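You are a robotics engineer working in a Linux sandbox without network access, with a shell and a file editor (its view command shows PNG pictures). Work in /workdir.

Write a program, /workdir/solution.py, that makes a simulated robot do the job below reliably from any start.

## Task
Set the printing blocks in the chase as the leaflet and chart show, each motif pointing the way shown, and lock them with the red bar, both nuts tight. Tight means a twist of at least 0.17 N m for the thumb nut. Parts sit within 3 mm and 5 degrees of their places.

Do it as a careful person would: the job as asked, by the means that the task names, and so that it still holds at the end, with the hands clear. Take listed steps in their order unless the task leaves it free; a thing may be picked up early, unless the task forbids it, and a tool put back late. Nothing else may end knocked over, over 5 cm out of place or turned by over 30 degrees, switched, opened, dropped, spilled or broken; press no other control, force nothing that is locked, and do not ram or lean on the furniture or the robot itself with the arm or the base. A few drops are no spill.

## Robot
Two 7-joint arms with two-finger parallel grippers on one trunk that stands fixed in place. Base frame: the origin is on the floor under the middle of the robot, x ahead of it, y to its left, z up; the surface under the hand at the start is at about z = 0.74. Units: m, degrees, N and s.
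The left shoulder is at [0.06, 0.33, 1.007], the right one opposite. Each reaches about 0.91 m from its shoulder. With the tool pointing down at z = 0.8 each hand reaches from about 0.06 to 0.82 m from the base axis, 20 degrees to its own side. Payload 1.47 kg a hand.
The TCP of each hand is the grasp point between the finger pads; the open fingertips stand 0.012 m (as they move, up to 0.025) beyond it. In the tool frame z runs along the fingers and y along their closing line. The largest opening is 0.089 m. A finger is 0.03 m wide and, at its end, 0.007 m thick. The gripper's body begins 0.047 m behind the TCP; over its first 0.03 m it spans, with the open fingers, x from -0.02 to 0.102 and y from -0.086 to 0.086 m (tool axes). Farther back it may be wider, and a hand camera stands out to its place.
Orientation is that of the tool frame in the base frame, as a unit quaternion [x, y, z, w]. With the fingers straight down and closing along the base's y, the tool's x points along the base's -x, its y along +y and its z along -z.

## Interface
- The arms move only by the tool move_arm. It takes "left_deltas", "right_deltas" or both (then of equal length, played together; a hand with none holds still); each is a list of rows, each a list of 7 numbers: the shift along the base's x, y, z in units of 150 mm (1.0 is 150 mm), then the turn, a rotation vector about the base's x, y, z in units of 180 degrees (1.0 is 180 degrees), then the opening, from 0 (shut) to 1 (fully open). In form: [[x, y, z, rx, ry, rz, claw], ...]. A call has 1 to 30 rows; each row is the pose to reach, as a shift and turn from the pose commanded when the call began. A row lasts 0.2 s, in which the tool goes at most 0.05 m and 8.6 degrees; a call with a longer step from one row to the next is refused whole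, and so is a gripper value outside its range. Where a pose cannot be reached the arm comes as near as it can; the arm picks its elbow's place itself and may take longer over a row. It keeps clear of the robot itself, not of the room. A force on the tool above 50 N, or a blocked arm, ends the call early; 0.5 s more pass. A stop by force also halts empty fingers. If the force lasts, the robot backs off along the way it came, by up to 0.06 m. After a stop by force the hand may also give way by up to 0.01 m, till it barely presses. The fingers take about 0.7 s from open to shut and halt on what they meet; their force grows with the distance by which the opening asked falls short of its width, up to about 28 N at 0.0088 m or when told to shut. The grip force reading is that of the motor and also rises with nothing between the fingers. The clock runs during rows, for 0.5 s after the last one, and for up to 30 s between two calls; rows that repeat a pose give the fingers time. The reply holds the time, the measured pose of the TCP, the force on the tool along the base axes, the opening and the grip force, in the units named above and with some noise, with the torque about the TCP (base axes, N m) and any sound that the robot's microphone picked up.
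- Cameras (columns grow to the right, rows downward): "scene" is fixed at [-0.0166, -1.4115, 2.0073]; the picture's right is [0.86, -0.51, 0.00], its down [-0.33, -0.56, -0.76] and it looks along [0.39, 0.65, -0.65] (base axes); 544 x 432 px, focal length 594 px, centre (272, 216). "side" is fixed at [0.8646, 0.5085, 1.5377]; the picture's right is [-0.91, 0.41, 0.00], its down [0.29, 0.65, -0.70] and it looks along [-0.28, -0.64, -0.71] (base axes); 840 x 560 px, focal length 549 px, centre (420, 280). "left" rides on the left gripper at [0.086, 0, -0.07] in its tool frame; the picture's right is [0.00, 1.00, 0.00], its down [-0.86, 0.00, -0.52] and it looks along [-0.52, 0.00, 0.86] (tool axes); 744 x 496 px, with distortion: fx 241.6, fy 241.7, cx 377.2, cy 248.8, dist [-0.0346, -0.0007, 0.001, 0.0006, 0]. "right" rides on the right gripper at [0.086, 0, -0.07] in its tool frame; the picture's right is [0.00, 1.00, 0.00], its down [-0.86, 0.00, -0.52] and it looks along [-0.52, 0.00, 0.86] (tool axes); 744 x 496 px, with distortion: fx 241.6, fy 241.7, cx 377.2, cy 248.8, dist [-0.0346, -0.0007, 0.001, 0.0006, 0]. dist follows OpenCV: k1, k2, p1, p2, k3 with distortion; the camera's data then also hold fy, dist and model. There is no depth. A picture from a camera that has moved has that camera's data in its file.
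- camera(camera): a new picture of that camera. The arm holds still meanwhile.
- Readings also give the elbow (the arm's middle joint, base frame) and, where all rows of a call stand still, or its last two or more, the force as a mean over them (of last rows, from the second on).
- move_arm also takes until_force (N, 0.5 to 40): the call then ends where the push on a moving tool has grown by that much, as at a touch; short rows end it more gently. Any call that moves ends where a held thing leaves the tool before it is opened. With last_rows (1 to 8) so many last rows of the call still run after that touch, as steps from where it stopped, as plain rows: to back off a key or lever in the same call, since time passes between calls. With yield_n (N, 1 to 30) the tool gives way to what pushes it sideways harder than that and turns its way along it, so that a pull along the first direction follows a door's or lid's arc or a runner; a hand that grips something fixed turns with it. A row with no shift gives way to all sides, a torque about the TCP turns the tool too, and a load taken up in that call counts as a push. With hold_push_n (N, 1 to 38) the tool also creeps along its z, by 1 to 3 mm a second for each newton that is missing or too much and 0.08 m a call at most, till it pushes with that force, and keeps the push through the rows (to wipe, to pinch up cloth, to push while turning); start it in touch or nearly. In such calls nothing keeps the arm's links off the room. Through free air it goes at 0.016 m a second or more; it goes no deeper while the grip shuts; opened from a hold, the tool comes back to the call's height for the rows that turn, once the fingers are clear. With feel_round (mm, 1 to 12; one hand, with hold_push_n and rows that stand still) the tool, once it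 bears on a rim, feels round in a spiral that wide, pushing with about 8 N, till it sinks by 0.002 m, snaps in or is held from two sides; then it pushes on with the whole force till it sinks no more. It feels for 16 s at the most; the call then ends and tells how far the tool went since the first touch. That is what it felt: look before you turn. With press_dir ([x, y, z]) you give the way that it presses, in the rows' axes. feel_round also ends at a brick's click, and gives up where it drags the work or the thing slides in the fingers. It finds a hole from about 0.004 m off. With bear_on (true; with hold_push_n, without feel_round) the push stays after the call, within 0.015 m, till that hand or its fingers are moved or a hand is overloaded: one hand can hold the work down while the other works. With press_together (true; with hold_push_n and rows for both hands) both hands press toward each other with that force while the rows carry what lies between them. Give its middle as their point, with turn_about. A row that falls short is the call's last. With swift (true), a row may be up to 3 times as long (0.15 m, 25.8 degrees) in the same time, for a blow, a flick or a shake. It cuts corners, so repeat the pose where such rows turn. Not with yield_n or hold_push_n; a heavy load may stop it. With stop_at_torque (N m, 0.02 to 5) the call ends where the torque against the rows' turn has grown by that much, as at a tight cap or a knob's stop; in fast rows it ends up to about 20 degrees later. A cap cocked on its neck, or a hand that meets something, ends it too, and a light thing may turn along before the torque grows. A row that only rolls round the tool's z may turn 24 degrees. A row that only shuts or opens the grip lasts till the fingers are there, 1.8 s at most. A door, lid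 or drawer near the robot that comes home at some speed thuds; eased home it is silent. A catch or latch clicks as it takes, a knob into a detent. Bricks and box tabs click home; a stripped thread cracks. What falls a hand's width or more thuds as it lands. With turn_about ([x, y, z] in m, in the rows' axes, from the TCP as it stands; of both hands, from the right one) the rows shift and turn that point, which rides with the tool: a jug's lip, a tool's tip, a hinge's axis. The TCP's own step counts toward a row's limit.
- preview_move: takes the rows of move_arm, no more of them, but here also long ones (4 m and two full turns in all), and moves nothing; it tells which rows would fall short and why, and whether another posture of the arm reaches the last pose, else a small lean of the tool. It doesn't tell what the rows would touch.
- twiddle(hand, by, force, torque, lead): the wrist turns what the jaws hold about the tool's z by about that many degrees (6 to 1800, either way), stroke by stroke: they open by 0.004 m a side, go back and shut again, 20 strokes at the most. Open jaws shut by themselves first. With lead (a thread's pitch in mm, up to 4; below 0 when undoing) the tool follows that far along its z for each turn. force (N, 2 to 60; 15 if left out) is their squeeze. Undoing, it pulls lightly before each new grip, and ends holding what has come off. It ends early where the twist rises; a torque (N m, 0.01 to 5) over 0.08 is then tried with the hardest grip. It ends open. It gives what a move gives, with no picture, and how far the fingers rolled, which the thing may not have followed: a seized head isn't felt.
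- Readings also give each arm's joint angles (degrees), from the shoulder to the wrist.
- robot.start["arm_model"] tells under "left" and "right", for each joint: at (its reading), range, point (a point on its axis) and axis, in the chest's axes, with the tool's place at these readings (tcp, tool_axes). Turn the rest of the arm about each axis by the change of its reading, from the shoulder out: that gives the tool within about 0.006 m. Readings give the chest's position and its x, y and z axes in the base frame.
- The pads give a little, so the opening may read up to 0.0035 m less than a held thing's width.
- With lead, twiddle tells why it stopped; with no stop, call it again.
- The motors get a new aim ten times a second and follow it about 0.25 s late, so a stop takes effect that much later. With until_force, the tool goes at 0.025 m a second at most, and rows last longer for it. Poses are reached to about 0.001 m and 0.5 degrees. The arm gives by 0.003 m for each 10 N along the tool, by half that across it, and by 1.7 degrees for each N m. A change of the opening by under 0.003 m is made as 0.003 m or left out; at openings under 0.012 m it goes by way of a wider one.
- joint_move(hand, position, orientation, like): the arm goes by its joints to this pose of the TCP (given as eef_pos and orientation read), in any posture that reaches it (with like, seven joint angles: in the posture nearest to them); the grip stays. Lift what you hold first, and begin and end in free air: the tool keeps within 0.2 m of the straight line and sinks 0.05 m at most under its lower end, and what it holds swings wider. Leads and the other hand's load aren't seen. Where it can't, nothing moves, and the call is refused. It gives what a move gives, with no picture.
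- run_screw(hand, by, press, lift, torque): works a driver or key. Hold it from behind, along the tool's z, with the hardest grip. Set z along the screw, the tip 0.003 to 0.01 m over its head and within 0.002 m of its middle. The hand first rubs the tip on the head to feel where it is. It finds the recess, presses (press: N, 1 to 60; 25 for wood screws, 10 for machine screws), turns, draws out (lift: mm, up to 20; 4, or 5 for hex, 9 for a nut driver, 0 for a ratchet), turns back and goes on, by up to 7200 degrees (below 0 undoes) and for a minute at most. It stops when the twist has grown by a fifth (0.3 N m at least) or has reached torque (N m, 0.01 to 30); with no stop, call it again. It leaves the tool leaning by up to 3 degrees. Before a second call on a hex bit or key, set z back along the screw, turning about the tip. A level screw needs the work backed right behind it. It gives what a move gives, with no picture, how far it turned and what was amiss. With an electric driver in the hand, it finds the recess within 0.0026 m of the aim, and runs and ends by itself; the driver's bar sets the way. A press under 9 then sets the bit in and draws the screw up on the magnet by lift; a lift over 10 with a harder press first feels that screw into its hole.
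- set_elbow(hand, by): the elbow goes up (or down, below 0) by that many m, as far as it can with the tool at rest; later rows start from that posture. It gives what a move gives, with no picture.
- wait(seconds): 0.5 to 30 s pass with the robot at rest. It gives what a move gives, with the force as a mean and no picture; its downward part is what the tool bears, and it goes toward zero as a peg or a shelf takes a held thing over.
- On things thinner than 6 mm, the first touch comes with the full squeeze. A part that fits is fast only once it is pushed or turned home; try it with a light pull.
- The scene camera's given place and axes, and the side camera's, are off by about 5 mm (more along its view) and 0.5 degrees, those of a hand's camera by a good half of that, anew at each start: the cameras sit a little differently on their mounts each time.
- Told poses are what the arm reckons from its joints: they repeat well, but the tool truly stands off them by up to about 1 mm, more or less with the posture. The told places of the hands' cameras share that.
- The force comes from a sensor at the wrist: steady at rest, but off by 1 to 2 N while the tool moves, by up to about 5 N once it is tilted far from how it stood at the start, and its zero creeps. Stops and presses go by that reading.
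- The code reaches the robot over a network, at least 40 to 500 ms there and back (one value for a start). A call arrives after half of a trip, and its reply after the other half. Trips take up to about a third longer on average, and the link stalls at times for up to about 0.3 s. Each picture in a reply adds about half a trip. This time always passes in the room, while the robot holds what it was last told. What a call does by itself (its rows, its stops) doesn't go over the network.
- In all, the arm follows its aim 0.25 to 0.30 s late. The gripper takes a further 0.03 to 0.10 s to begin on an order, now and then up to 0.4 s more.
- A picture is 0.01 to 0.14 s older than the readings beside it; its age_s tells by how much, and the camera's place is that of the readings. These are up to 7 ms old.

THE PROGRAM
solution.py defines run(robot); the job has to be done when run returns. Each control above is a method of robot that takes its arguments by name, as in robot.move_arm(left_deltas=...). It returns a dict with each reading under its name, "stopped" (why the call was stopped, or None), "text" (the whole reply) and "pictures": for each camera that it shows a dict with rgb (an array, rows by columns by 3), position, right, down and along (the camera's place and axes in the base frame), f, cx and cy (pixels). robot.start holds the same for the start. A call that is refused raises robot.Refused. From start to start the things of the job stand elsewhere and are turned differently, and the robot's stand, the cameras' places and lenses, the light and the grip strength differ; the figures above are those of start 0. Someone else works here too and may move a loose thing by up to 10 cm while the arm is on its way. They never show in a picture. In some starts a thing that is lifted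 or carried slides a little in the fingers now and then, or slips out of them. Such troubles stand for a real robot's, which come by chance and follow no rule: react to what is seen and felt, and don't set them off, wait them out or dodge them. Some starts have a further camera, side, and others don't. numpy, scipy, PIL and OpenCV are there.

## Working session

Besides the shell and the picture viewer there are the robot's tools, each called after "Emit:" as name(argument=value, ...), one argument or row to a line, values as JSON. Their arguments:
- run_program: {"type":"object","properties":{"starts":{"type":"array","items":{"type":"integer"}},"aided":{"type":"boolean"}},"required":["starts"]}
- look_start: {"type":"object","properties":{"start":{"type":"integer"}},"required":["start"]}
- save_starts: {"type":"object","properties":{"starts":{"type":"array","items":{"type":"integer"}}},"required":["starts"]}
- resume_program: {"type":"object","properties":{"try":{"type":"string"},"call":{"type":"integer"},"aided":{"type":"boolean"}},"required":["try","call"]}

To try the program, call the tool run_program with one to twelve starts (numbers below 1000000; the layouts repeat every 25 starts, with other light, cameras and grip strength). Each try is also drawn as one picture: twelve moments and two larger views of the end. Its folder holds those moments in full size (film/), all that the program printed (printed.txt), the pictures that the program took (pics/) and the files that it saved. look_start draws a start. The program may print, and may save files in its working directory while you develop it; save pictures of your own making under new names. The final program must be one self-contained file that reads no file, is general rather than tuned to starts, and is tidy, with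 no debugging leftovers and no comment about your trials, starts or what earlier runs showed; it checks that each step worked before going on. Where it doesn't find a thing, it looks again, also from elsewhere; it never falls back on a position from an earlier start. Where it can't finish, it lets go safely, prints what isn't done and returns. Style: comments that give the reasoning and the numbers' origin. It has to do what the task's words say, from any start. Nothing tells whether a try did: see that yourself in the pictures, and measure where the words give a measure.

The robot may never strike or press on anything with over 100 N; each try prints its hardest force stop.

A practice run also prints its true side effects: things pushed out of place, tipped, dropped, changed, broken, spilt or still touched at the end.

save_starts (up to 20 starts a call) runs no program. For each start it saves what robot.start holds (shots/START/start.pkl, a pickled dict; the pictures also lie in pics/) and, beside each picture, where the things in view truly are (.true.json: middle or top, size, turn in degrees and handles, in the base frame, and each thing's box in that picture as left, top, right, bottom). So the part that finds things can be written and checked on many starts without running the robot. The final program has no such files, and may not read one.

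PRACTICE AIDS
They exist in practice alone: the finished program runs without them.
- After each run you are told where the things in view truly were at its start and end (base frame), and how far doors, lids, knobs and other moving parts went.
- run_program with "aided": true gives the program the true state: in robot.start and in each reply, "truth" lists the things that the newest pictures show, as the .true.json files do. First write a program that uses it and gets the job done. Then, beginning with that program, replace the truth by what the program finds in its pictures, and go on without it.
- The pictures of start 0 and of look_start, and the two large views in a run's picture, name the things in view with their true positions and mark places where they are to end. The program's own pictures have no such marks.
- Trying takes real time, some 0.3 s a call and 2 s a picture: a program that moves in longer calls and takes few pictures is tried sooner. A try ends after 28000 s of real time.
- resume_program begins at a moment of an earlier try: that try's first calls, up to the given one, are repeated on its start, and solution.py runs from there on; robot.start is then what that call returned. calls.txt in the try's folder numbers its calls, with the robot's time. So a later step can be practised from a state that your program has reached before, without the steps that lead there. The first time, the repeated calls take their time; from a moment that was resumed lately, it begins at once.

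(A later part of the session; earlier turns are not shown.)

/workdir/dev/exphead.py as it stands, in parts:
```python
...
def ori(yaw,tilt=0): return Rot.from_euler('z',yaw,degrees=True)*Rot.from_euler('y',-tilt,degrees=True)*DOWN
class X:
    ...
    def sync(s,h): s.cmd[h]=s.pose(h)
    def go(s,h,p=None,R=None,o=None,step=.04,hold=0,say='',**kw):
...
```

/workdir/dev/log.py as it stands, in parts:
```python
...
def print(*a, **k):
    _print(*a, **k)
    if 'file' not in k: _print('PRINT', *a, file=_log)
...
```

Emit:
resume_program(
  try="010_start28",
  call=321,
  aided=true,
)

```text
start 28: the program ran to its end; ended at 1044 s after 46 calls; force stops 0; side effects: none; picture: runs/012_start28/film.png
truly, at the start (base frame, m): flower block middle [0.61, 0.232, 0.752], turned -151.0 degrees; leaf block middle [0.705, 0.318, 0.752], turned 21.0 degrees; tulip block middle [0.783, -0.271, 0.752], turned -169.0 degrees; half spacer middle [0.438, 0.115, 0.748], turned -23.0 degrees; tulip block middle [0.709, 0.17, 0.752], turned -82.0 degrees; flower block middle [0.392, -0.105, 0.752], turned 51.0 degrees; leaf block middle [0.791, 0.273, 0.752], turned -93.0 degrees; flower block middle [0.551, -0.448, 0.752], turned -71.0 degrees; leaf block middle [0.47, -0.075, 0.752], turned 95.0 degrees; tulip block middle [0.515, 0.17, 0.752], turned 61.0 degrees; half spacer middle [0.681, -0.174, 0.748], turned -56.0 degrees; tulip block middle [0.783, -0.174, 0.752], turned 12.0 degrees; flower block middle [0.372, -0.189, 0.752], turned 38.0 degrees; leaf block middle [0.571, 0.436, 0.752], turned 65.0 degrees; locking bar middle [0.765, -0.006, 0.751], turned -86.0 degrees; thumb nut middle [0.478, 0.255, 0.746], turned -126.0 degrees
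truly, at the end (base frame, m): flower block middle [0.68, 0.093, 0.76], turned 180.0 degrees; leaf block middle [0.64, 0.093, 0.76], turned -90.0 degrees; tulip block middle [0.6, -0.031, 0.76], turned -90.0 degrees; half spacer middle [0.69, 0.031, 0.756], turned -90.0 degrees; tulip block middle [0.6, 0.093, 0.76], turned -90.0 degrees; flower block middle [0.62, 0.031, 0.76], turned 90.0 degrees; leaf block middle [0.64, -0.031, 0.76], turned -90.0 degrees; flower block middle [0.62, -0.093, 0.76], turned -90.0 degrees; leaf block middle [0.58, -0.093, 0.76], turned 90.0 degrees; tulip block middle [0.66, 0.031, 0.76], turned 90.0 degrees; half spacer middle [0.69, -0.093, 0.756], turned 90.0 degrees; tulip block middle [0.66, -0.093, 0.76], turned 90.0 degrees; flower block middle [0.68, -0.031, 0.76], turned 0.0 degrees; leaf block middle [0.58, 0.031, 0.76], turned 90.0 degrees; locking bar middle [0.542, 0.0, 0.759], turned -90.0 degrees; thumb nut middle [0.522, 0.085, 0.764], turned -122.0 degrees
[([0.522, 0.085, 0.77], -121.0)]
{'by': 1800, 'lead': 0.3, 'torque': 0.06} 692s 0.7844 1090.0 7 None [([0.522, 0.085, 0.767], -134.0)]
{'by': 1800, 'lead': 0.3, 'torque': 0.06} 765s 0.7842 870.0 7 None [([0.522, 0.085, 0.765], 65.0)]
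{'by': 1800, 'lead': 0.3, 'torque': 0.06} 792s 0.7864 186.0 3 the twist at the wrist rose to the torque asked for [([0.522, 0.085, 0.764], -119.0)]
{'by': 180, 'lead': 0.1, 'torque': 0.08} 806s 0.7862 1.0 2 the twist at the wrist rose to the torque asked for [([0.522, 0.085, 0.764], -121.0)]
{'by': 180, 'lead': 0.1, 'torque': 0.1} 820s 0.7861 1.0 2 the twist at the wrist rose to the torque asked for [([0.522, 0.085, 0.764], -121.0)]
{'by': 180, 'lead': 0.1, 'torque': 0.12} 835s 0.7863 21.0 2 the twist at the wrist rose to the torque asked for [([0.522, 0.085, 0.764], -121.0)]
{'by': 180, 'lead': 0.1, 'torque': 0.15} 852s 0.7864 43.0 2 the twist at the wrist rose to the torque asked for [([0.522, 0.085, 0.764], -121.0)]
{'by': 180, 'lead': 0.1, 'torque': 0.17} 879s 0.786 63.0 3 the twist at the wrist rose to the torque asked for [([0.522, 0.085, 0.764], -120.0)]
{'by': 180, 'lead': 0.1, 'torque': 0.2} 894s 0.787 21.0 2 the twist at the wrist rose to the torque asked for [([0.522, 0.085, 0.764], -121.0)]
{'by': 180, 'lead': 0.1, 'torque': 0.22} 922s 0.7874 180.0 3 None [([0.522, 0.085, 0.764], -121.0)]
{'by': 180, 'lead': 0.1, 'torque': 0.25} 942s 0.7867 180.0 3 None [([0.522, 0.085, 0.764], -122.0)]
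{'by': 180, 'lead': 0.1, 'torque': 0.25} 972s 0.7878 180.0 4 None [([0.522, 0.085, 0.764], -122.0)]
{'by': 180, 'lead': 0.1, 'torque': 0.3} 1000s 0.7862 95.0 4 the twist at the wrist rose to the torque asked for [([0.522, 0.085, 0.764], -121.0)]
{'by': 180, 'lead': 0.1, 'torque': 0.4} 1021s 0.7866 180.0 3 None [([0.522, 0.085, 0.764], -122.0)]
{'by': 180, 'lead': 0.1, 'torque': 0.3, 'force': 60} 1043s 0.7871 180.0 3 None [([0.522, 0.085, 0.764], -122.0)]
```

```bash
cd /workdir && tail -3 runs/012_start28/calls.txt; grep -n twiddle runs/012_start28/calls.txt | head -5; cat dev/exphead.py > solution.py && cat >> solution.py <<'E'
def run(robot):
    x=X(robot); h='left'; x.o[h]=33/88.8
    R=x.cmd[h][1]; p=np.array([.5222,.0850,.7855])
    def nut():
        r=robot.camera(camera=h); return [t['turn'] if 'turn' in t else t for t in r['truth'] if 'nut' in t['name']]
    def turn(a,n=1,**k):
        rows=[[0,0,0,0,0,a*(i+1)/n/180,x.o[h]] for i in range(n)]
        r=robot.move_arm(left_deltas=rows,**k); x.st.update(r); x.sync(h); return r
    r=robot.camera(camera=h); print([t for t in r['truth'] if 'nut' in t['name']], x.st['left_joint angles'])
    x.go(h,p,R,hold=1); z=robot.wait(seconds=1)['left_ft_torque'][2]; print('zero',z)
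    x.go(h,o=0,hold=3)
    print('static',[(round(r['left_ft_torque'][2]-z,2)) for r in (turn(-1.5) for k in range(30))], nut())
    for t in (.03,.06,.09,.12,.15,.18,.21):
        x.go(h,o=33/88.8,hold=2); x.go(h,p,R,hold=1); x.go(h,o=0,hold=3)
        r=turn(12,12,stop_at_torque=t); print('back',t,(r['stopped'] or '')[:50],r['left_ft_torque'][2],nut())
E
```

```text
365 1023.4 s move_arm
366 1043.2 s twiddle
367 1043.7 s camera
324:324 692.3 s twiddle
327:327 764.8 s twiddle
330:330 791.7 s twiddle
333:333 805.7 s twiddle
336:336 819.7 s twiddle
```

Emit:
resume_program(
  try="012_start28",
  call=367,
  aided=true,
)

```text
start 28: the program ran to its end; ended at 1145 s after 70 calls; force stops 0; side effects: wk chase nut1 is still touched; picture: runs/013_start28/film.png
truly, at the start (base frame, m): flower block middle [0.61, 0.232, 0.752], turned -151.0 degrees; leaf block middle [0.705, 0.318, 0.752], turned 21.0 degrees; tulip block middle [0.783, -0.271, 0.752], turned -169.0 degrees; half spacer middle [0.438, 0.115, 0.748], turned -23.0 degrees; tulip block middle [0.709, 0.17, 0.752], turned -82.0 degrees; flower block middle [0.392, -0.105, 0.752], turned 51.0 degrees; leaf block middle [0.791, 0.273, 0.752], turned -93.0 degrees; flower block middle [0.551, -0.448, 0.752], turned -71.0 degrees; leaf block middle [0.47, -0.075, 0.752], turned 95.0 degrees; tulip block middle [0.515, 0.17, 0.752], turned 61.0 degrees; half spacer middle [0.681, -0.174, 0.748], turned -56.0 degrees; tulip block middle [0.783, -0.174, 0.752], turned 12.0 degrees; flower block middle [0.372, -0.189, 0.752], turned 38.0 degrees; leaf block middle [0.571, 0.436, 0.752], turned 65.0 degrees; locking bar middle [0.765, -0.006, 0.751], turned -86.0 degrees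; thumb nut middle [0.478, 0.255, 0.746], turned -126.0 degrees
truly, at the end (base frame, m): flower block middle [0.68, 0.093, 0.76], turned 180.0 degrees; leaf block middle [0.64, 0.093, 0.76], turned -90.0 degrees; tulip block middle [0.6, -0.031, 0.76], turned -90.0 degrees; half spacer middle [0.69, 0.031, 0.756], turned -90.0 degrees; tulip block middle [0.6, 0.093, 0.76], turned -90.0 degrees; flower block middle [0.62, 0.031, 0.76], turned 90.0 degrees; leaf block middle [0.64, -0.031, 0.76], turned -90.0 degrees; flower block middle [0.62, -0.093, 0.76], turned -90.0 degrees; leaf block middle [0.58, -0.093, 0.76], turned 90.0 degrees; tulip block middle [0.66, 0.031, 0.76], turned 90.0 degrees; half spacer middle [0.69, -0.093, 0.756], turned 90.0 degrees; tulip block middle [0.66, -0.093, 0.76], turned 90.0 degrees; flower block middle [0.68, -0.031, 0.76], turned 0.0 degrees; leaf block middle [0.58, 0.031, 0.76], turned 90.0 degrees; locking bar middle [0.542, 0.0, 0.759], turned -90.0 degrees; thumb nut middle [0.522, 0.085, 0.764], turned -122.0 degrees
[{'name': 'thumb nut', 'centre': [0.522, 0.085, 0.764], 'size': [0.025, 0.025, 0.012], 'yaw': -122.0, 'tilt': 0, 'foot_top_z': [0.758, 0.77]}] [11.9, 25.8, 17.0, 116.1, -12.8, 39.4, -25.5]
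zero 0.02
static [0.13, 0.14, 0.16, 0.13, 0.18, 0.12, 0.09, 0.1, 0.12, 0.06, 0.09, 0.02, 0.05, 0.02, 0.03, 0.01, 0.04, 0.08, 0.1, 0.13, 0.12, 0.14, 0.11, 0.11, 0.1, 0.07, 0.04, 0.01, 0.03, 0.08] [{'name': 'thumb nut', 'centre': [0.522, 0.085, 0.764], 'size': [0.025, 0.025, 0.012], 'yaw': -122.0, 'tilt': 0, 'foot_top_z': [0.758, 0.77]}]
back 0.03 stopped in row 2 (left hand): the torque grew by t 0.06 [{'name': 'thumb nut', 'centre': [0.522, 0.085, 0.764], 'size': [0.025, 0.025, 0.012], 'yaw': -122.0, 'tilt': 0, 'foot_top_z': [0.758, 0.77]}]
back 0.06 stopped in row 3 (left hand): the torque grew by t 0.06 [{'name': 'thumb nut', 'centre': [0.522, 0.085, 0.764], 'size': [0.025, 0.025, 0.012], 'yaw': -122.0, 'tilt': 0, 'foot_top_z': [0.758, 0.77]}]
back 0.09 stopped in row 3 (left hand): the torque grew by t 0.09 [{'name': 'thumb nut', 'centre': [0.522, 0.085, 0.764], 'size': [0.025, 0.025, 0.012], 'yaw': -122.0, 'tilt': 0, 'foot_top_z': [0.758, 0.77]}]
back 0.12 stopped in row 2 (left hand): the torque grew by t 0.08 [{'name': 'thumb nut', 'centre': [0.522, 0.085, 0.764], 'size': [0.025, 0.025, 0.012], 'yaw': -122.0, 'tilt': 0, 'foot_top_z': [0.758, 0.77]}]
back 0.15 stopped in row 3 (left hand): the torque grew by t 0.08 [{'name': 'thumb nut', 'centre': [0.522, 0.085, 0.764], 'size': [0.025, 0.025, 0.012], 'yaw': -122.0, 'tilt': 0, 'foot_top_z': [0.758, 0.77]}]
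back 0.18  -0.07 [{'name': 'thumb nut', 'centre': [0.522, 0.085, 0.764], 'size': [0.025, 0.025, 0.012], 'yaw': -122.0, 'tilt': 0, 'foot_top_z': [0.758, 0.77]}]
back 0.21  -0.05 [{'name': 'thumb nut', 'centre': [0.522, 0.085, 0.764], 'size': [0.025, 0.025, 0.012], 'yaw': -122.0, 'tilt': 0, 'foot_top_z': [0.758, 0.77]}]
```

```bash
cd /workdir && cat dev/exphead.py > solution.py && cat >> solution.py <<'E'
def run(robot):
    x=X(robot); h='left'; x.o[h]=33/88.8
    R=Rot.from_euler('z',60,degrees=True)*ori(-20); p=np.array([.5222,.0850,.7852])
    def nut():
        r=robot.camera(camera=h); return [t['yaw'] for t in r['truth'] if 'nut' in t['name']]
    def turn(a,n=1,**k):
        rows=[[0,0,0,0,0,a*(i+1)/n/180,x.o[h]] for i in range(n)]
        r=robot.move_arm(left_deltas=rows,**k); x.st.update(r); x.sync(h); return r
    def fresh(o=0):
        x.go(h,o=33/88.8,hold=1); x.go(h,p,R,hold=1); x.go(h,o=o)
    for step,n in ((2,20),(6,15),(12,10),(23,5)):
        out=[]
        for t in (.17,.2,.23,.26,.3,.35,.4,.5):
            fresh(); y0=Rot.from_quat(x.st['left_orientation'])
            r=turn(-step*n,n,stop_at_torque=t); a=np.degrees((Rot.from_quat(x.st['left_orientation'])*y0.inv()).magnitude())
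            out.append((t,bool(r['stopped']),round(a),r['left_ft_torque'][2]))
            if not r['stopped']: break
        print(step,out,nut())
    fresh(33/88.8); print('free',[(t,bool(turn(a,5,stop_at_torque=t)['stopped'])) for t,a in ((.03,-115),(.06,115))])
E
```

```text
(no output)
```

Emit:
resume_program(
  try="012_start28",
  call=367,
  aided=true,
)

```text
start 28: the program ran to its end; ended at 1139 s after 45 calls; force stops 0; side effects: none; picture: runs/014_start28/film.png
truly, at the start (base frame, m): flower block middle [0.61, 0.232, 0.752], turned -151.0 degrees; leaf block middle [0.705, 0.318, 0.752], turned 21.0 degrees; tulip block middle [0.783, -0.271, 0.752], turned -169.0 degrees; half spacer middle [0.438, 0.115, 0.748], turned -23.0 degrees; tulip block middle [0.709, 0.17, 0.752], turned -82.0 degrees; flower block middle [0.392, -0.105, 0.752], turned 51.0 degrees; leaf block middle [0.791, 0.273, 0.752], turned -93.0 degrees; flower block middle [0.551, -0.448, 0.752], turned -71.0 degrees; leaf block middle [0.47, -0.075, 0.752], turned 95.0 degrees; tulip block middle [0.515, 0.17, 0.752], turned 61.0 degrees; half spacer middle [0.681, -0.174, 0.748], turned -56.0 degrees; tulip block middle [0.783, -0.174, 0.752], turned 12.0 degrees; flower block middle [0.372, -0.189, 0.752], turned 38.0 degrees; leaf block middle [0.571, 0.436, 0.752], turned 65.0 degrees; locking bar middle [0.765, -0.006, 0.751], turned -86.0 degrees; thumb nut middle [0.478, 0.255, 0.746], turned -126.0 degrees
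truly, at the end (base frame, m): flower block middle [0.68, 0.093, 0.76], turned 180.0 degrees; leaf block middle [0.64, 0.093, 0.76], turned -90.0 degrees; tulip block middle [0.6, -0.031, 0.76], turned -90.0 degrees; half spacer middle [0.69, 0.031, 0.756], turned -90.0 degrees; tulip block middle [0.6, 0.093, 0.76], turned -90.0 degrees; flower block middle [0.62, 0.031, 0.76], turned 90.0 degrees; leaf block middle [0.64, -0.031, 0.76], turned -90.0 degrees; flower block middle [0.62, -0.093, 0.76], turned -90.0 degrees; leaf block middle [0.58, -0.093, 0.76], turned 90.0 degrees; tulip block middle [0.66, 0.031, 0.76], turned 90.0 degrees; half spacer middle [0.69, -0.093, 0.756], turned 90.0 degrees; tulip block middle [0.66, -0.093, 0.76], turned 90.0 degrees; flower block middle [0.68, -0.031, 0.76], turned 0.0 degrees; leaf block middle [0.58, 0.031, 0.76], turned 90.0 degrees; locking bar middle [0.542, 0.0, 0.759], turned -90.0 degrees; thumb nut middle [0.522, 0.085, 0.764], turned -133.0 degrees
2 [(0.17, False, 40, 0.1)] [-122.0]
6 [(0.17, True, 16, -0.07), (0.2, True, 19, -0.05), (0.23, False, 90, 0.1)] [-122.0]
12 [(0.17, True, 17, -0.01), (0.2, False, 109, 0.03)] [-122.0]
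23 [(0.17, True, 29, -0.08), (0.2, True, 75, -0.04), (0.23, False, 109, 0.1)] [-133.0]
free [(0.03, False), (0.06, False)]
```

```bash
cd /workdir && ls && cat build.sh && wc -l src/* && cat src/1_shapes.py
```

```text
backup
build.sh
dev
pics
runs
shots
solution.py
src
start0
survey.py
#!/bin/sh
cd /workdir
if [ "$1" = final ]; then cat src/[1-9]*.py > solution.py; else cat src/[1-9]*.py dev/log.py > solution.py; fi
python -c "import ast;ast.parse(open('solution.py').read())" && wc -l solution.py
  236 src/1_shapes.py
  303 src/2_vision.py
  176 src/3_hand.py
  203 src/4_plan.py
  259 src/5_job.py
 1177 total
"""Set a half-drop repeat of printing blocks in the chase and lock it with the bar and two nuts.

The hand cameras find the parts by their patterns and measure them by fitting edge models.
The job follows the leaflet: spacers, columns 1 to 4, bar, nuts. Each part is looked at just
before it is gripped, looked at again in the fingers over its place, put in by touch and
checked in a further picture. A part that can't go straight to its place (too far away, or
turned so that the wrist can't follow) is first set down at a better spot.

Units are metres, degrees and newtons. A pose is a 4 x 4 matrix in the base frame.
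"""
import copy
import itertools
from collections import namedtuple

import cv2
import numpy as np
from scipy import ndimage
from scipy.spatial import Delaunay
from scipy.spatial.transform import Rotation

MM = 0.001

# ---------------------------------------------------------------------------------------------
# The kit. Sizes are measured in close-up pictures and by touch. Each part's frame has its
# origin under it; x is the way that a motif points, or the way to the chase's numbered head.
# ---------------------------------------------------------------------------------------------
TABLE = 0.74              # as the task gives it
PLATE = 8 * MM            # the chase's floor above the table
RAIL_TOP = 16 * MM        # rails and head wall above the table; the rails have 2 mm chamfers
PITCH = 62 * MM           # from lane to lane; a lane is 0.8 mm wider than a block
STUD_X, STUD_Y = -178 * MM, 85 * MM     # from the middle of the head wall's inner face
NUT_TRAVEL = 5.6 * MM     # a nut slips over the stud's plain tip and stops this far over the bar
BAR_THICK = 10 * MM
MOTIFS = ("flower", "leaf", "tulip")
KIT = {"flower": 4, "leaf": 4, "tulip": 4, "spacer": 2, "bar": 1, "nut": 2}

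# The chart, from the head down: (motif, the way it points in degrees). Columns 2 and 4 begin
# with a half spacer and have their motifs upside down.
ODD_COLUMN = (("flower", 0), ("leaf", 0), ("tulip", 0))
EVEN_COLUMN = (("tulip", 180), ("flower", 0), ("leaf", 180))


def pose(x=0.0, y=0.0, z=0.0, yaw=0.0):
    T = np.eye(4)
    c, s = np.cos(np.radians(yaw)), np.sin(np.radians(yaw))
    T[:2, :2] = [[c, -s], [s, c]]
    T[:3, 3] = x, y, z
    return T


def small_move(d):
    """The pose of a shift d[:3] and a rotation vector d[3:] (radians)."""
    T = np.eye(4)
    T[:3, :3] = Rotation.from_rotvec(d[3:]).as_matrix()
    T[:3, 3] = d[:3]
    return T


def shifted(T, by):
    T = T.copy()
    T[:3, 3] += by
    return T


def raised(T, dz):
    return shifted(T, (0, 0, dz))


def inv(T):
    return np.linalg.inv(T)


def transform(T, points):
    return np.asarray(points) @ T[:3, :3].T + T[:3, 3]


def yaw_of(T):
    return np.degrees(np.arctan2(T[1, 0], T[0, 0]))


def tilt_of(T):
    return np.degrees(np.arccos(np.clip(T[2, 2], -1, 1)))


def wrap(angle, period=360.0):
    return (angle + period / 2) % period - period / 2


def apart(A, B):
    """Distance between two poses as seen from above."""
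    return np.hypot(*(A[:2, 3] - B[:2, 3]))


def turn_between(A, B):
    return np.degrees(Rotation.from_matrix(A[:3, :3].T @ B[:3, :3]).magnitude())


class Shape:
    """A part as solid boxes (for hiding and clearance) and as points on its visible edges.

    Each edge point has a direction and the normal of a face that has to look at the camera;
    with a second normal, that face has to look away, so that the edge is an outline.
    """

    def __init__(self, top, symmetry, spacing):
        self.top = top * MM             # height of the face that carries the pattern
        self.symmetry = symmetry        # the turn after which the part looks the same
        self.spacing = spacing
        self.boxes = np.zeros((0, 2, 3))
        self.edges = np.zeros((0, 4, 3))

    def box(self, x0, x1, y0, y1, z0, z1):
        self.boxes = np.vstack([self.boxes, np.array([[[x0, y0, z0], [x1, y1, z1]]]) * MM])

    def line(self, a, b, facing=(0, 0, 1), away=(0, 0, 0)):
        a, b = np.array(a, float), np.array(b, float)
        length = np.linalg.norm(b - a)
        steps = np.linspace(0, 1, max(int(length / self.spacing), 1) + 2)[1:-1]
        points = [((a + t * (b - a)) * MM, (b - a) / length, facing, away) for t in steps]
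        self.edges = np.vstack([self.edges, points])

    def rim(self, x0, x1, y0, y1, z, slope=0, outline=False, skip=None):
        """A level rectangle; the face beside each edge slopes outward by `slope` degrees."""
        s, c = np.sin(np.radians(slope)), np.cos(np.radians(slope))
        sides = {"-x": ((x0, y0), (x0, y1), (-1, 0)), "+x": ((x1, y0), (x1, y1), (1, 0)),
                 "-y": ((x0, y0), (x1, y0), (0, -1)), "+y": ((x0, y1), (x1, y1), (0, 1))}
        for name, (a, b, (nx, ny)) in sides.items():
            if name != skip:
                self.line((*a, z), (*b, z), (nx * s, ny * s, c), (nx * outline, ny * outline, 0))

    def corners(self, half_x, half_y, height):
        """The upright edges of a box, where they are outlines."""
        for x, y in itertools.product((-1, 1), repeat=2):
            for faces in itertools.permutations(((x, 0, 0), (0, y, 0))):
                self.line((x * half_x, y * half_y, 0), (x * half_x, y * half_y, height), *faces)

    def ring(self, x, y, z, radius, count, wall=False):
        for a in np.arange(count) * 2 * np.pi / count:
            out = np.array([np.cos(a), np.sin(a), 0])
            middle, along = (x, y, z) + radius * out, np.array([-out[1], out[0], 0]) * 0.1
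            self.line(middle - along, middle + along, out if wall else (0, 0, 1))


def make_shapes():
    """The numbers here are millimetres."""
    block = Shape(top=22.3, symmetry=360, spacing=2)
    block.box(-20, 20, -20, 20, 0, 23)
    block.rim(-19.6, 19.6, -19.6, 19.6, 21, outline=True)       # the white plate under the motif
    block.rim(-19.6, 19.6, -19.6, 19.6, 19.7, slope=82)
    for z in (10.5, 15.5):                                      # a stripe, if seen well
        block.rim(-20, 20, -20, 20, z, slope=110)
    block.rim(-20, 20, -20, 20, 0, slope=90)
    block.corners(20, 20, 18)
    flower = Shape(top=22.3, symmetry=90, spacing=2)
    flower.boxes, flower.edges = block.boxes, block.edges

    spacer = Shape(top=15, symmetry=180, spacing=2)
    spacer.box(-10, 10, -20, 20, 0, 15)
    spacer.rim(-9.65, 9.65, -19.65, 19.65, 14.8)
    spacer.rim(-9.8, 9.8, -19.8, 19.8, 0.4, slope=90)
    spacer.corners(10, 20, 15)

    nut = Shape(top=12, symmetry=1, spacing=2)
    nut.box(-12, 12, -12, 12, 0, 12)
    nut.ring(0, 0, 12, 11.9, 40)
    nut.ring(0, 0, 12, 3.3, 12)
    nut.ring(0, 0, 3, 12, 40, wall=True)

    bar = Shape(top=10, symmetry=360, spacing=3)        # its origin lies between the two holes
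    bar.box(-16, 36, -115, 115, 0, 10)
    bar.box(-6, 6, -30, 30, 10, 22)                     # the handle
    bar.rim(-16.1, 36.1, -115.1, 115.1, 9.8, skip="+x")
    bar.rim(-16.1, 36.1, -115.1, 115.1, 0, slope=90, skip="+x")
    for y0, y1 in ((-115, -50.6), (-11.4, 73.4)):
        bar.line((36.1, y0, 9.8), (36.1, y1, 9.8))
    for y in (93, -31):                                 # the teeth for lanes 1 and 3
        bar.box(36, 56, y - 19.6, y + 19.6, 0, 10)
        bar.rim(36.1, 56.1, y - 19.6, y + 19.6, 9.8, skip="-x")
    for y in (-85, 85):
        bar.ring(0, y, 9.8, 3.2, 12)

    chase = Shape(top=15, symmetry=360, spacing=5)
    chase.box(-198, 14, -128, 128, 0, 6.5)
    chase.box(0, 14, -128, 128, 0, 14.6)
    chase.rim(-197.7, -141, -127.8, 127.8, 6.5, outline=True, skip="+x")
    chase.rim(0, 13.8, -127.8, 127.8, 14.6, outline=True)
    for y0, y1 in RAILS:
        chase.box(-140, 0, y0, y1, 0, 14)
        chase.rim(-138, -2, y0 + 2, y1 - 2, 15.7)
        chase.rim(-140, 0, y0, y1, 13.7, slope=45, skip="+x")
    for y in (-1, 1):
        chase.box(-181, -175, 85 * y - 3, 85 * y + 3, 0, 28)        # stud
        chase.box(-87, -63, 137 * y - 10, 137 * y + 10, 0, 9)       # screwed-down lug

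    fingers = Shape(top=0, symmetry=360, spacing=1)     # wide open, in the tool's frame
    for y in (-1, 1):
        fingers.line((14.7, 46.4 * y, 12), (14.7, 50.5 * y, 12), (1, 0, 0))             # tip
        fingers.line((14.7, 52.1 * y, 2.5), (14.7, 52.1 * y, 10.5), (1, 0, 0))          # back
        fingers.line((-12, 44.4 * y, 11.6), (11, 44.4 * y, 11.6), (0, -y, 0))           # pad
        fingers.line((-14.3, 44.4 * y, -14), (-14.3, 44.4 * y, 8.5), (0, -y, 0))
    return {"flower": flower, "leaf": block, "tulip": block, "spacer": spacer, "nut": nut,
            "bar": bar, "chase": chase, "fingers": fingers}


RAILS = ((-128, -113.4), (-72.6, -51.4), (-10.6, 10.6), (51.4, 72.6), (113.4, 128))    # mm
SHAPES = make_shapes()


class Thing:
    """A part as last seen; `score` is how well the picture matched."""

    def __init__(self, kind, T, score=1.0):
        self.kind, self.T, self.score = kind, T, score
        self.shape = SHAPES[kind]

    def distance(self, points):
        """How far the nearest of the points is from the part (0 if inside)."""
        local = transform(inv(self.T), points)[:, None]
        boxes = self.shape.boxes
        outside = np.maximum(np.maximum(boxes[:, 0] - local, local - boxes[:, 1]), 0)
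        return np.linalg.norm(outside, axis=2).min()

    def hides(self, points, eye):
        """Which of the points have this part between them and the eye (slab test)."""
        back = inv(self.T)
        start = transform(back, points)[:, None]
        ray = transform(back, eye) - start + 1e-9
        lo = (self.shape.boxes[:, 0] + 0.3 * MM - start) / ray
        hi = (self.shape.boxes[:, 1] - 0.3 * MM - start) / ray
        enter, leave = np.minimum(lo, hi).max(2), np.maximum(lo, hi).min(2)
        return ((enter < leave) & (enter > 0) & (enter < 1)).any(1)


def tip_reach(opening):
    """How far the fingertips stand beyond the TCP; felt on the table at several openings."""
    return np.interp(opening / MM, (0, 24, 40, 54, 72, 89), (24.5, 25, 24.2, 22.5, 18.5, 12)) * MM
```

```bash
cd /workdir && cat src/2_vision.py
```

```text
# ---------------------------------------------------------------------------------------------
# Seeing
# ---------------------------------------------------------------------------------------------
class View:
    """One picture of a hand camera. `mount` corrects the camera's told pose."""

    def __init__(self, picture, tool, opening, mount, table_colour=None):
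        self.rgb = picture["rgb"].astype(np.float32)
        self.told = np.eye(4)
        self.told[:3] = np.transpose([picture[k] for k in ("right", "down", "along", "position")])
        self.focal = np.array([picture["f"], picture.get("fy", picture["f"])])
        self.centre = np.array([picture["cx"], picture["cy"]])
        self.dist = picture.get("dist", np.zeros(5))
        self.tool, self.opening = tool, opening
        self.set_mount(mount)
        if table_colour is None:
            table_colour = np.median(self.rgb[self.clear > 0], axis=0)
        self.table_colour = table_colour

    def set_mount(self, mount):
        self.camera = self.told @ mount
        self.clear = self.mask_gripper()

    @property
    def eye(self):
        return self.camera[:3, 3]

    def project(self, points):
        local = (points - self.eye) @ self.camera[:3, :3]
        x, y = np.moveaxis(local[..., :2] / np.maximum(local[..., 2:], MM), -1, 0)
        k1, k2, p1, p2, k3 = self.dist
        r2 = np.minimum(x * x + y * y, 5.0)         # the picture's corners lie at 4.7
        gain = 1 + r2 * (k1 + r2 * (k2 + r2 * k3))
        bent = (x * gain + 2 * p1 * x * y + p2 * (r2 + 2 * x * x),
                y * gain + p1 * (r2 + 2 * y * y) + 2 * p2 * x * y)
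        return np.stack(bent, -1) * self.focal + self.centre

    def mask_gripper(self):
        """1 where the picture shows the room, 0 on the hand's own fingers, links and body."""
        def box(*ranges):
            return list(itertools.product(*ranges))

        half, tip = self.opening / 2 / MM, tip_reach(self.opening) / MM
        hulls = [box((-30, 29), (-45, 45), (-80, -46))]
        for side in (-1, 1):
            hulls += [box((-16, 16), (side * (half - 0.5), side * (half + 9)), (tip - 25, tip + 1.5)),
                      box((-16, 16), (side * (half - 0.5), side * (half + 14)), (tip - 55, tip - 15)),
                      box((-18, 20), (side * (half + 2), side * (half + 21)), (tip - 55, tip - 34))
                      + box((-18, 20), (side * 20, side * (half / 2 + 50)), (-80, -57))]
        clear = np.zeros(self.rgb.shape[:2], np.uint8)
        clear[3:-3, 3:-3] = 1
        for hull in hulls:
            corners = self.project(transform(self.tool, np.array(hull) * MM))
            cv2.fillConvexPoly(clear, cv2.convexHull(corners.astype(np.int32)), 0)
        return clear

    def sample(self, uv):
        return cv2.remap(self.rgb, uv.astype(np.float32), None, cv2.INTER_LINEAR)

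    def shows(self, uv):
        grid = uv.astype(np.float32).reshape(-1, uv.shape[-2], 2)
        return cv2.remap(self.clear, grid, None, cv2.INTER_NEAREST).reshape(uv.shape[:-1]) > 0

    def plan_view(self, T, half, step):
        """The x-y plane of T seen square on: columns run along x and rows along y.

        Colours are divided by the table's, which takes out the camera's cast and brightness.
        Also returns a weight for each point: 0 out of view, and highest close to the camera.
        """
        n = int(round(half / step))
        y, x = np.mgrid[-n:n + 1, -n:n + 1] * step
        points = transform(T, np.stack([x, y, 0 * x], -1))
        uv = self.project(points)
        weight = self.shows(uv) / ((points - self.eye) ** 2).sum(-1) ** 2
        return self.sample(uv) / self.table_colour, weight

    def find_edges(self, thing, others, span):
        """For each visible edge point of the model, the picture's edge within `span` pixels.

        Returns the model points, the edges' pixels and normals, and how many were looked for.
        """
        edges = thing.shape.edges
        points = transform(thing.T, edges[:, 0])
        along, facing, away = (edges[:, k] @ thing.T[:3, :3].T for k in (1, 2, 3))
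        sight = self.eye - points
        sight /= np.linalg.norm(sight, axis=1, keepdims=True)
        uv = self.project(points)
        visible = ((sight * facing).sum(1) > 0.15) & ((sight * away).sum(1) <= 0) & self.shows(uv)
        for other in (thing, *others):
            visible[visible] = ~other.hides(points[visible], self.eye)
        if not visible.any():
            return np.zeros((0, 3)), np.zeros((0, 2)), np.zeros((0, 2)), 0
        uv = uv[visible]
        tangent = self.project(points[visible] + 0.1 * MM * along[visible]) - uv
        tangent /= np.linalg.norm(tangent, axis=1, keepdims=True) + 1e-12
        normal = tangent[:, ::-1] * (1, -1)

        # Colour profiles across the edge, in quarter pixels and three pixels wide against grain.
        offsets = np.arange(-span - 2, span + 2.01, 0.25)
        across = uv[:, None] + normal[:, None] * offsets[:, None]
        profile = sum(self.sample(across + k * tangent[:, None]) for k in (-1, 0, 1)) / 3
        slope = ndimage.gaussian_filter1d(profile / self.table_colour, 2, axis=1, order=1)
        slope = 4 * np.linalg.norm(slope, axis=2)
        before, here, after = slope[:, :-2], slope[:, 1:-1], slope[:, 2:]
        offsets = offsets[1:-1]
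        peaks = (here > before) & (here >= after) & (abs(offsets) <= span) & (here > 0.06)
        merit = peaks * np.sqrt(here) * np.exp(-0.5 * (offsets / (0.6 * span)) ** 2)
        row = np.flatnonzero(merit.max(1) > 0)
        best = merit.argmax(1)[row]
        a, b, c = before[row, best], here[row, best], after[row, best]
        shift = offsets[best] + 0.125 * (a - c) / (a - 2 * b + c)
        found = uv[row] + normal[row] * shift[:, None]
        return edges[visible, 0][row], found, normal[row], len(uv)


def adjust(views, thing, others, sigma, spans, apply):
    """Find the unknowns x that lay the thing's model on the pictures' edges.

    apply(x) moves the thing or the cameras; sigma is how far each unknown may be off before
    looking. The search narrows through `spans`. Returns the share of edges that agree.
    """
    def misfit(x):
        apply(x * sigma)
        return np.concatenate([((view.project(transform(thing.T, p)) - uv) * normal).sum(1)
                               for view, (p, uv, normal, _) in zip(views, marks)])

    x = np.zeros(len(sigma))
    for span in spans:
        apply(x * sigma)
        marks = [view.find_edges(thing, others, span) for view in views]
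        for _ in range(3):
            r = misfit(x)
            J = np.transpose([(misfit(x + 0.01 * e) - r) / 0.01 for e in np.eye(len(x))])
            weighted = J.T / (1 + (r / (0.3 * span)) ** 2)      # stray edges count little
            x -= np.linalg.solve(weighted @ J + np.eye(len(x)), weighted @ r + x)
    return (abs(misfit(x)) < 0.9).sum() / max(sum(mark[3] for mark in marks), 20)


def leeway(shift, turn):
    """Priors for a pose, from millimetres and degrees."""
    return np.concatenate([np.array(shift) * MM, np.radians(turn)])


ON_TABLE = leeway((5, 5, 0.5), (0, 0, 5))       # the arms are true to within about 1 mm


def fit(views, thing, others=(), sigma=ON_TABLE, spans=(4, 2.5, 1.5, 1.5)):
    """The thing with its pose refined by its edges; its score is the share that agree."""
    fitted = Thing(thing.kind, thing.T)

    def apply(x):
        fitted.T = thing.T @ small_move(x)

    fitted.score = adjust(views, fitted, others, sigma, spans, apply)
    return fitted


def calibrate(views):
    """Find how the camera sits on its mount, which is told only to about 3 mm and 0.3 degrees.

    The open fingers are the one thing that stays put in these views, so their mean shows the
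    fingers on a smooth ground. Returns the mount and the share of edges that agree.
    """
    blend, mount = copy.copy(views[0]), np.eye(4)
    blend.rgb = np.mean([view.rgb for view in views], axis=0)
    blend.clear = np.ones_like(blend.clear)

    def apply(x):
        mount[:] = small_move(x)
        blend.camera = blend.told @ mount

    score = adjust([blend], Thing("fingers", blend.tool), (), leeway((3, 3, 3), (0.2, 0.2, 0.2)),
                   (20, 14, 10, 6, 3, 2, 1.5, 1.5), apply)
    return mount, score


def draw_pattern(kind, step):
    """What a part looks like square on, in the measure that `contrast` takes for it."""
    half_x, half_y = {"chase": (215, 145), "bar": (66, 125), "nut": (15, 15),
                      "spacer": (13, 23)}.get(kind, (18.5, 18.5))
    fine = 4
    nx, ny = int(half_x * MM / step), int(half_y * MM / step)
    canvas = np.zeros(((2 * ny + 1) * fine, (2 * nx + 1) * fine), np.float32)

    def fill(points, value=1.0):
        pixels = np.array(points) * MM / step * fine + (np.array(canvas.shape[::-1]) - 1) / 2
        cv2.fillPoly(canvas, [np.round(pixels * 16).astype(np.int32)], value, shift=4)

    def rectangle(x0, x1, y0, y1, value=1.0):
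        fill([(x0, y0), (x1, y0), (x1, y1), (x0, y1)], value)

    def oval(a, b, half_width, value=1.0):
        a, b, t = np.array(a), np.array(b), np.linspace(0, 2 * np.pi, 24)[:, None]
        across = (b - a)[::-1] * (1, -1) / np.linalg.norm(b - a)
        fill((a + b) / 2 + (b - a) / 2 * np.cos(t) + across * half_width * np.sin(t), value)

    if kind == "flower":
        oval((-2.7, 0), (2.7, 0), 2.7)
        for a in np.arange(8) * np.pi / 4:
            out = np.array([np.cos(a), np.sin(a)])
            oval(5.5 * out, 17.8 * out, 3.4)
    elif kind == "leaf":
        rectangle(-18.5, 5, -1, 1)
        oval((3.5, 0), (18.5, 0), 3.8)
        for side in (-1, 1):
            oval((-3.5, 0), (7, 14.5 * side), 3.9)
            oval((-12.5, 0), (-1.3, 16.8 * side), 3.9)
    elif kind == "tulip":
        rectangle(-18, 0, -1, 1)
        for side in (-1, 1):
            fill(np.array([(18, 0), (10.5, 5.8), (17, 12), (3, 10.7), (-3, 5), (-3, 0)]) * (1, side))
            oval((-16, side), (-7, 15.3 * side), 2.8)
    elif kind == "nut":
        oval((-12.3, 0), (12.3, 0), 12.3)
        oval((-3.3, 0), (3.3, 0), 3.3, 0.0)
    elif kind == "spacer":
        rectangle(-11, 11, -21, 21)
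        rectangle(-8.6, 8.6, -18.6, 18.6, 0.0)
    elif kind == "bar":
        for (x0, y0, _), (x1, y1, _) in SHAPES["bar"].boxes / MM:
            rectangle(x0, x1, y0, y1)
    else:
        rectangle(-198, 14, -128, 128, -1.0)
        for y0, y1 in RAILS:
            rectangle(-140, 0, y0, y1, 0.0)
    return cv2.resize(canvas, None, fx=1 / fine, fy=1 / fine, interpolation=cv2.INTER_AREA)


def contrast(kind, colours):
    """The measure in which a part stands out from what lies round it."""
    red, green, blue = np.moveaxis(colours, -1, 0)
    if kind in MOTIFS:                  # each ink is dark in some channel, the face in none
        return -colours.min(-1)
    if kind == "nut":
        return np.minimum(red, green) - blue
    if kind == "bar":
        return np.clip((red - green) / (red + 0.05), 0, 0.55)
    if kind == "chase":                 # the rails shine or don't, so only darkness counts
        return np.minimum(colours.mean(-1), 0.8)
    # A spacer mirrors the room and has no colour of its own: only its edges count.
    dx, dy = (cv2.Sobel(colours, cv2.CV_32F, *d) / 8 for d in ((1, 0), (0, 1)))
    return np.tanh(np.sqrt((dx * dx + dy * dy).mean(-1)) / 0.06)


PATTERN_STEP = {kind: {"chase": 4, "bar": 2.5}.get(kind, 1.5) * MM for kind in (*KIT, "chase")}
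PATTERNS = {kind: draw_pattern(kind, step) for kind, step in PATTERN_STEP.items()}


def matches(views, guess, radius, turn=180, least=0.4):
    """What looks like the guessed part within `radius` and `turn` of it, the best match first.

    The views are merged on the plane of the part's top, so whatever is higher or lower blurs.
    """
    kind, shape = guess.kind, guess.shape
    pattern, step = PATTERNS[kind], PATTERN_STEP[kind]
    margin = int(np.ceil(radius / step))
    size = np.array(pattern.shape[::-1]) + 2 * margin
    total, weights = 0, 1e-9
    for view in views:
        colours, weight = view.plan_view(guess.T @ pose(z=shape.top), np.hypot(*size) / 2 * step, step)
        total, weights = total + weight * contrast(kind, colours), weights + weight
    picture = (total / weights).astype(np.float32)
    # A faint chequer matches nothing, and keeps mere shadows and grain from scoring high.
    chequer = np.float32(0.1) * (np.indices(size[::-1]).sum(0) % 2).astype(np.float32)
    turn = min(turn, shape.symmetry / 2)
    found = []
    for yaw in np.linspace(-turn, turn, 2 * int(turn / 5) + 1):
        R = pose(yaw=yaw)[:2, :2]
        warp = np.column_stack([R, (len(picture) - 1) / 2 - R @ (size - 1) / 2])
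        turned = cv2.warpAffine(picture, warp, tuple(map(int, size)),
                                flags=cv2.INTER_LINEAR | cv2.WARP_INVERSE_MAP)
        scores = cv2.matchTemplate(turned + chequer, pattern, cv2.TM_CCOEFF_NORMED)
        peaks = (scores > least) & (scores == cv2.dilate(scores, np.ones((15, 15))))
        for row, column in np.argwhere(peaks):
            shift = pose((column - margin) * step, (row - margin) * step)
            found.append(Thing(kind, guess.T @ pose(yaw=yaw) @ shift, scores[row, column]))
    return best_apart(found)


def best_apart(things):
    """The things by falling score, without those that lie on a better one."""
    kept = []
    for thing in sorted(things, key=lambda thing: -thing.score):
        if all(apart(thing.T, better.T) > 20 * MM for better in kept):
            kept.append(thing)
    return kept


def find_boards(views, beyond):
    """Points (x, y) of the foot of the leaflet and of the chart, which stand past x = `beyond`.

    Nothing else on the table is white over a width of 80 mm.
    """
    half, step = 0.7, 4 * MM
    feet = [(np.inf, 0.0)]
    for view in views:
        colours, weight = view.plan_view(pose(beyond + half, 0, TABLE), half, step)
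        white = ndimage.binary_opening((colours.min(-1) > 1.25) & (weight > 0), np.ones((20, 1)))
        feet += [(beyond + white[row].argmax() * step, row * step - half)
                 for row in np.flatnonzero(white.any(1))]
    return np.array(feet)
```

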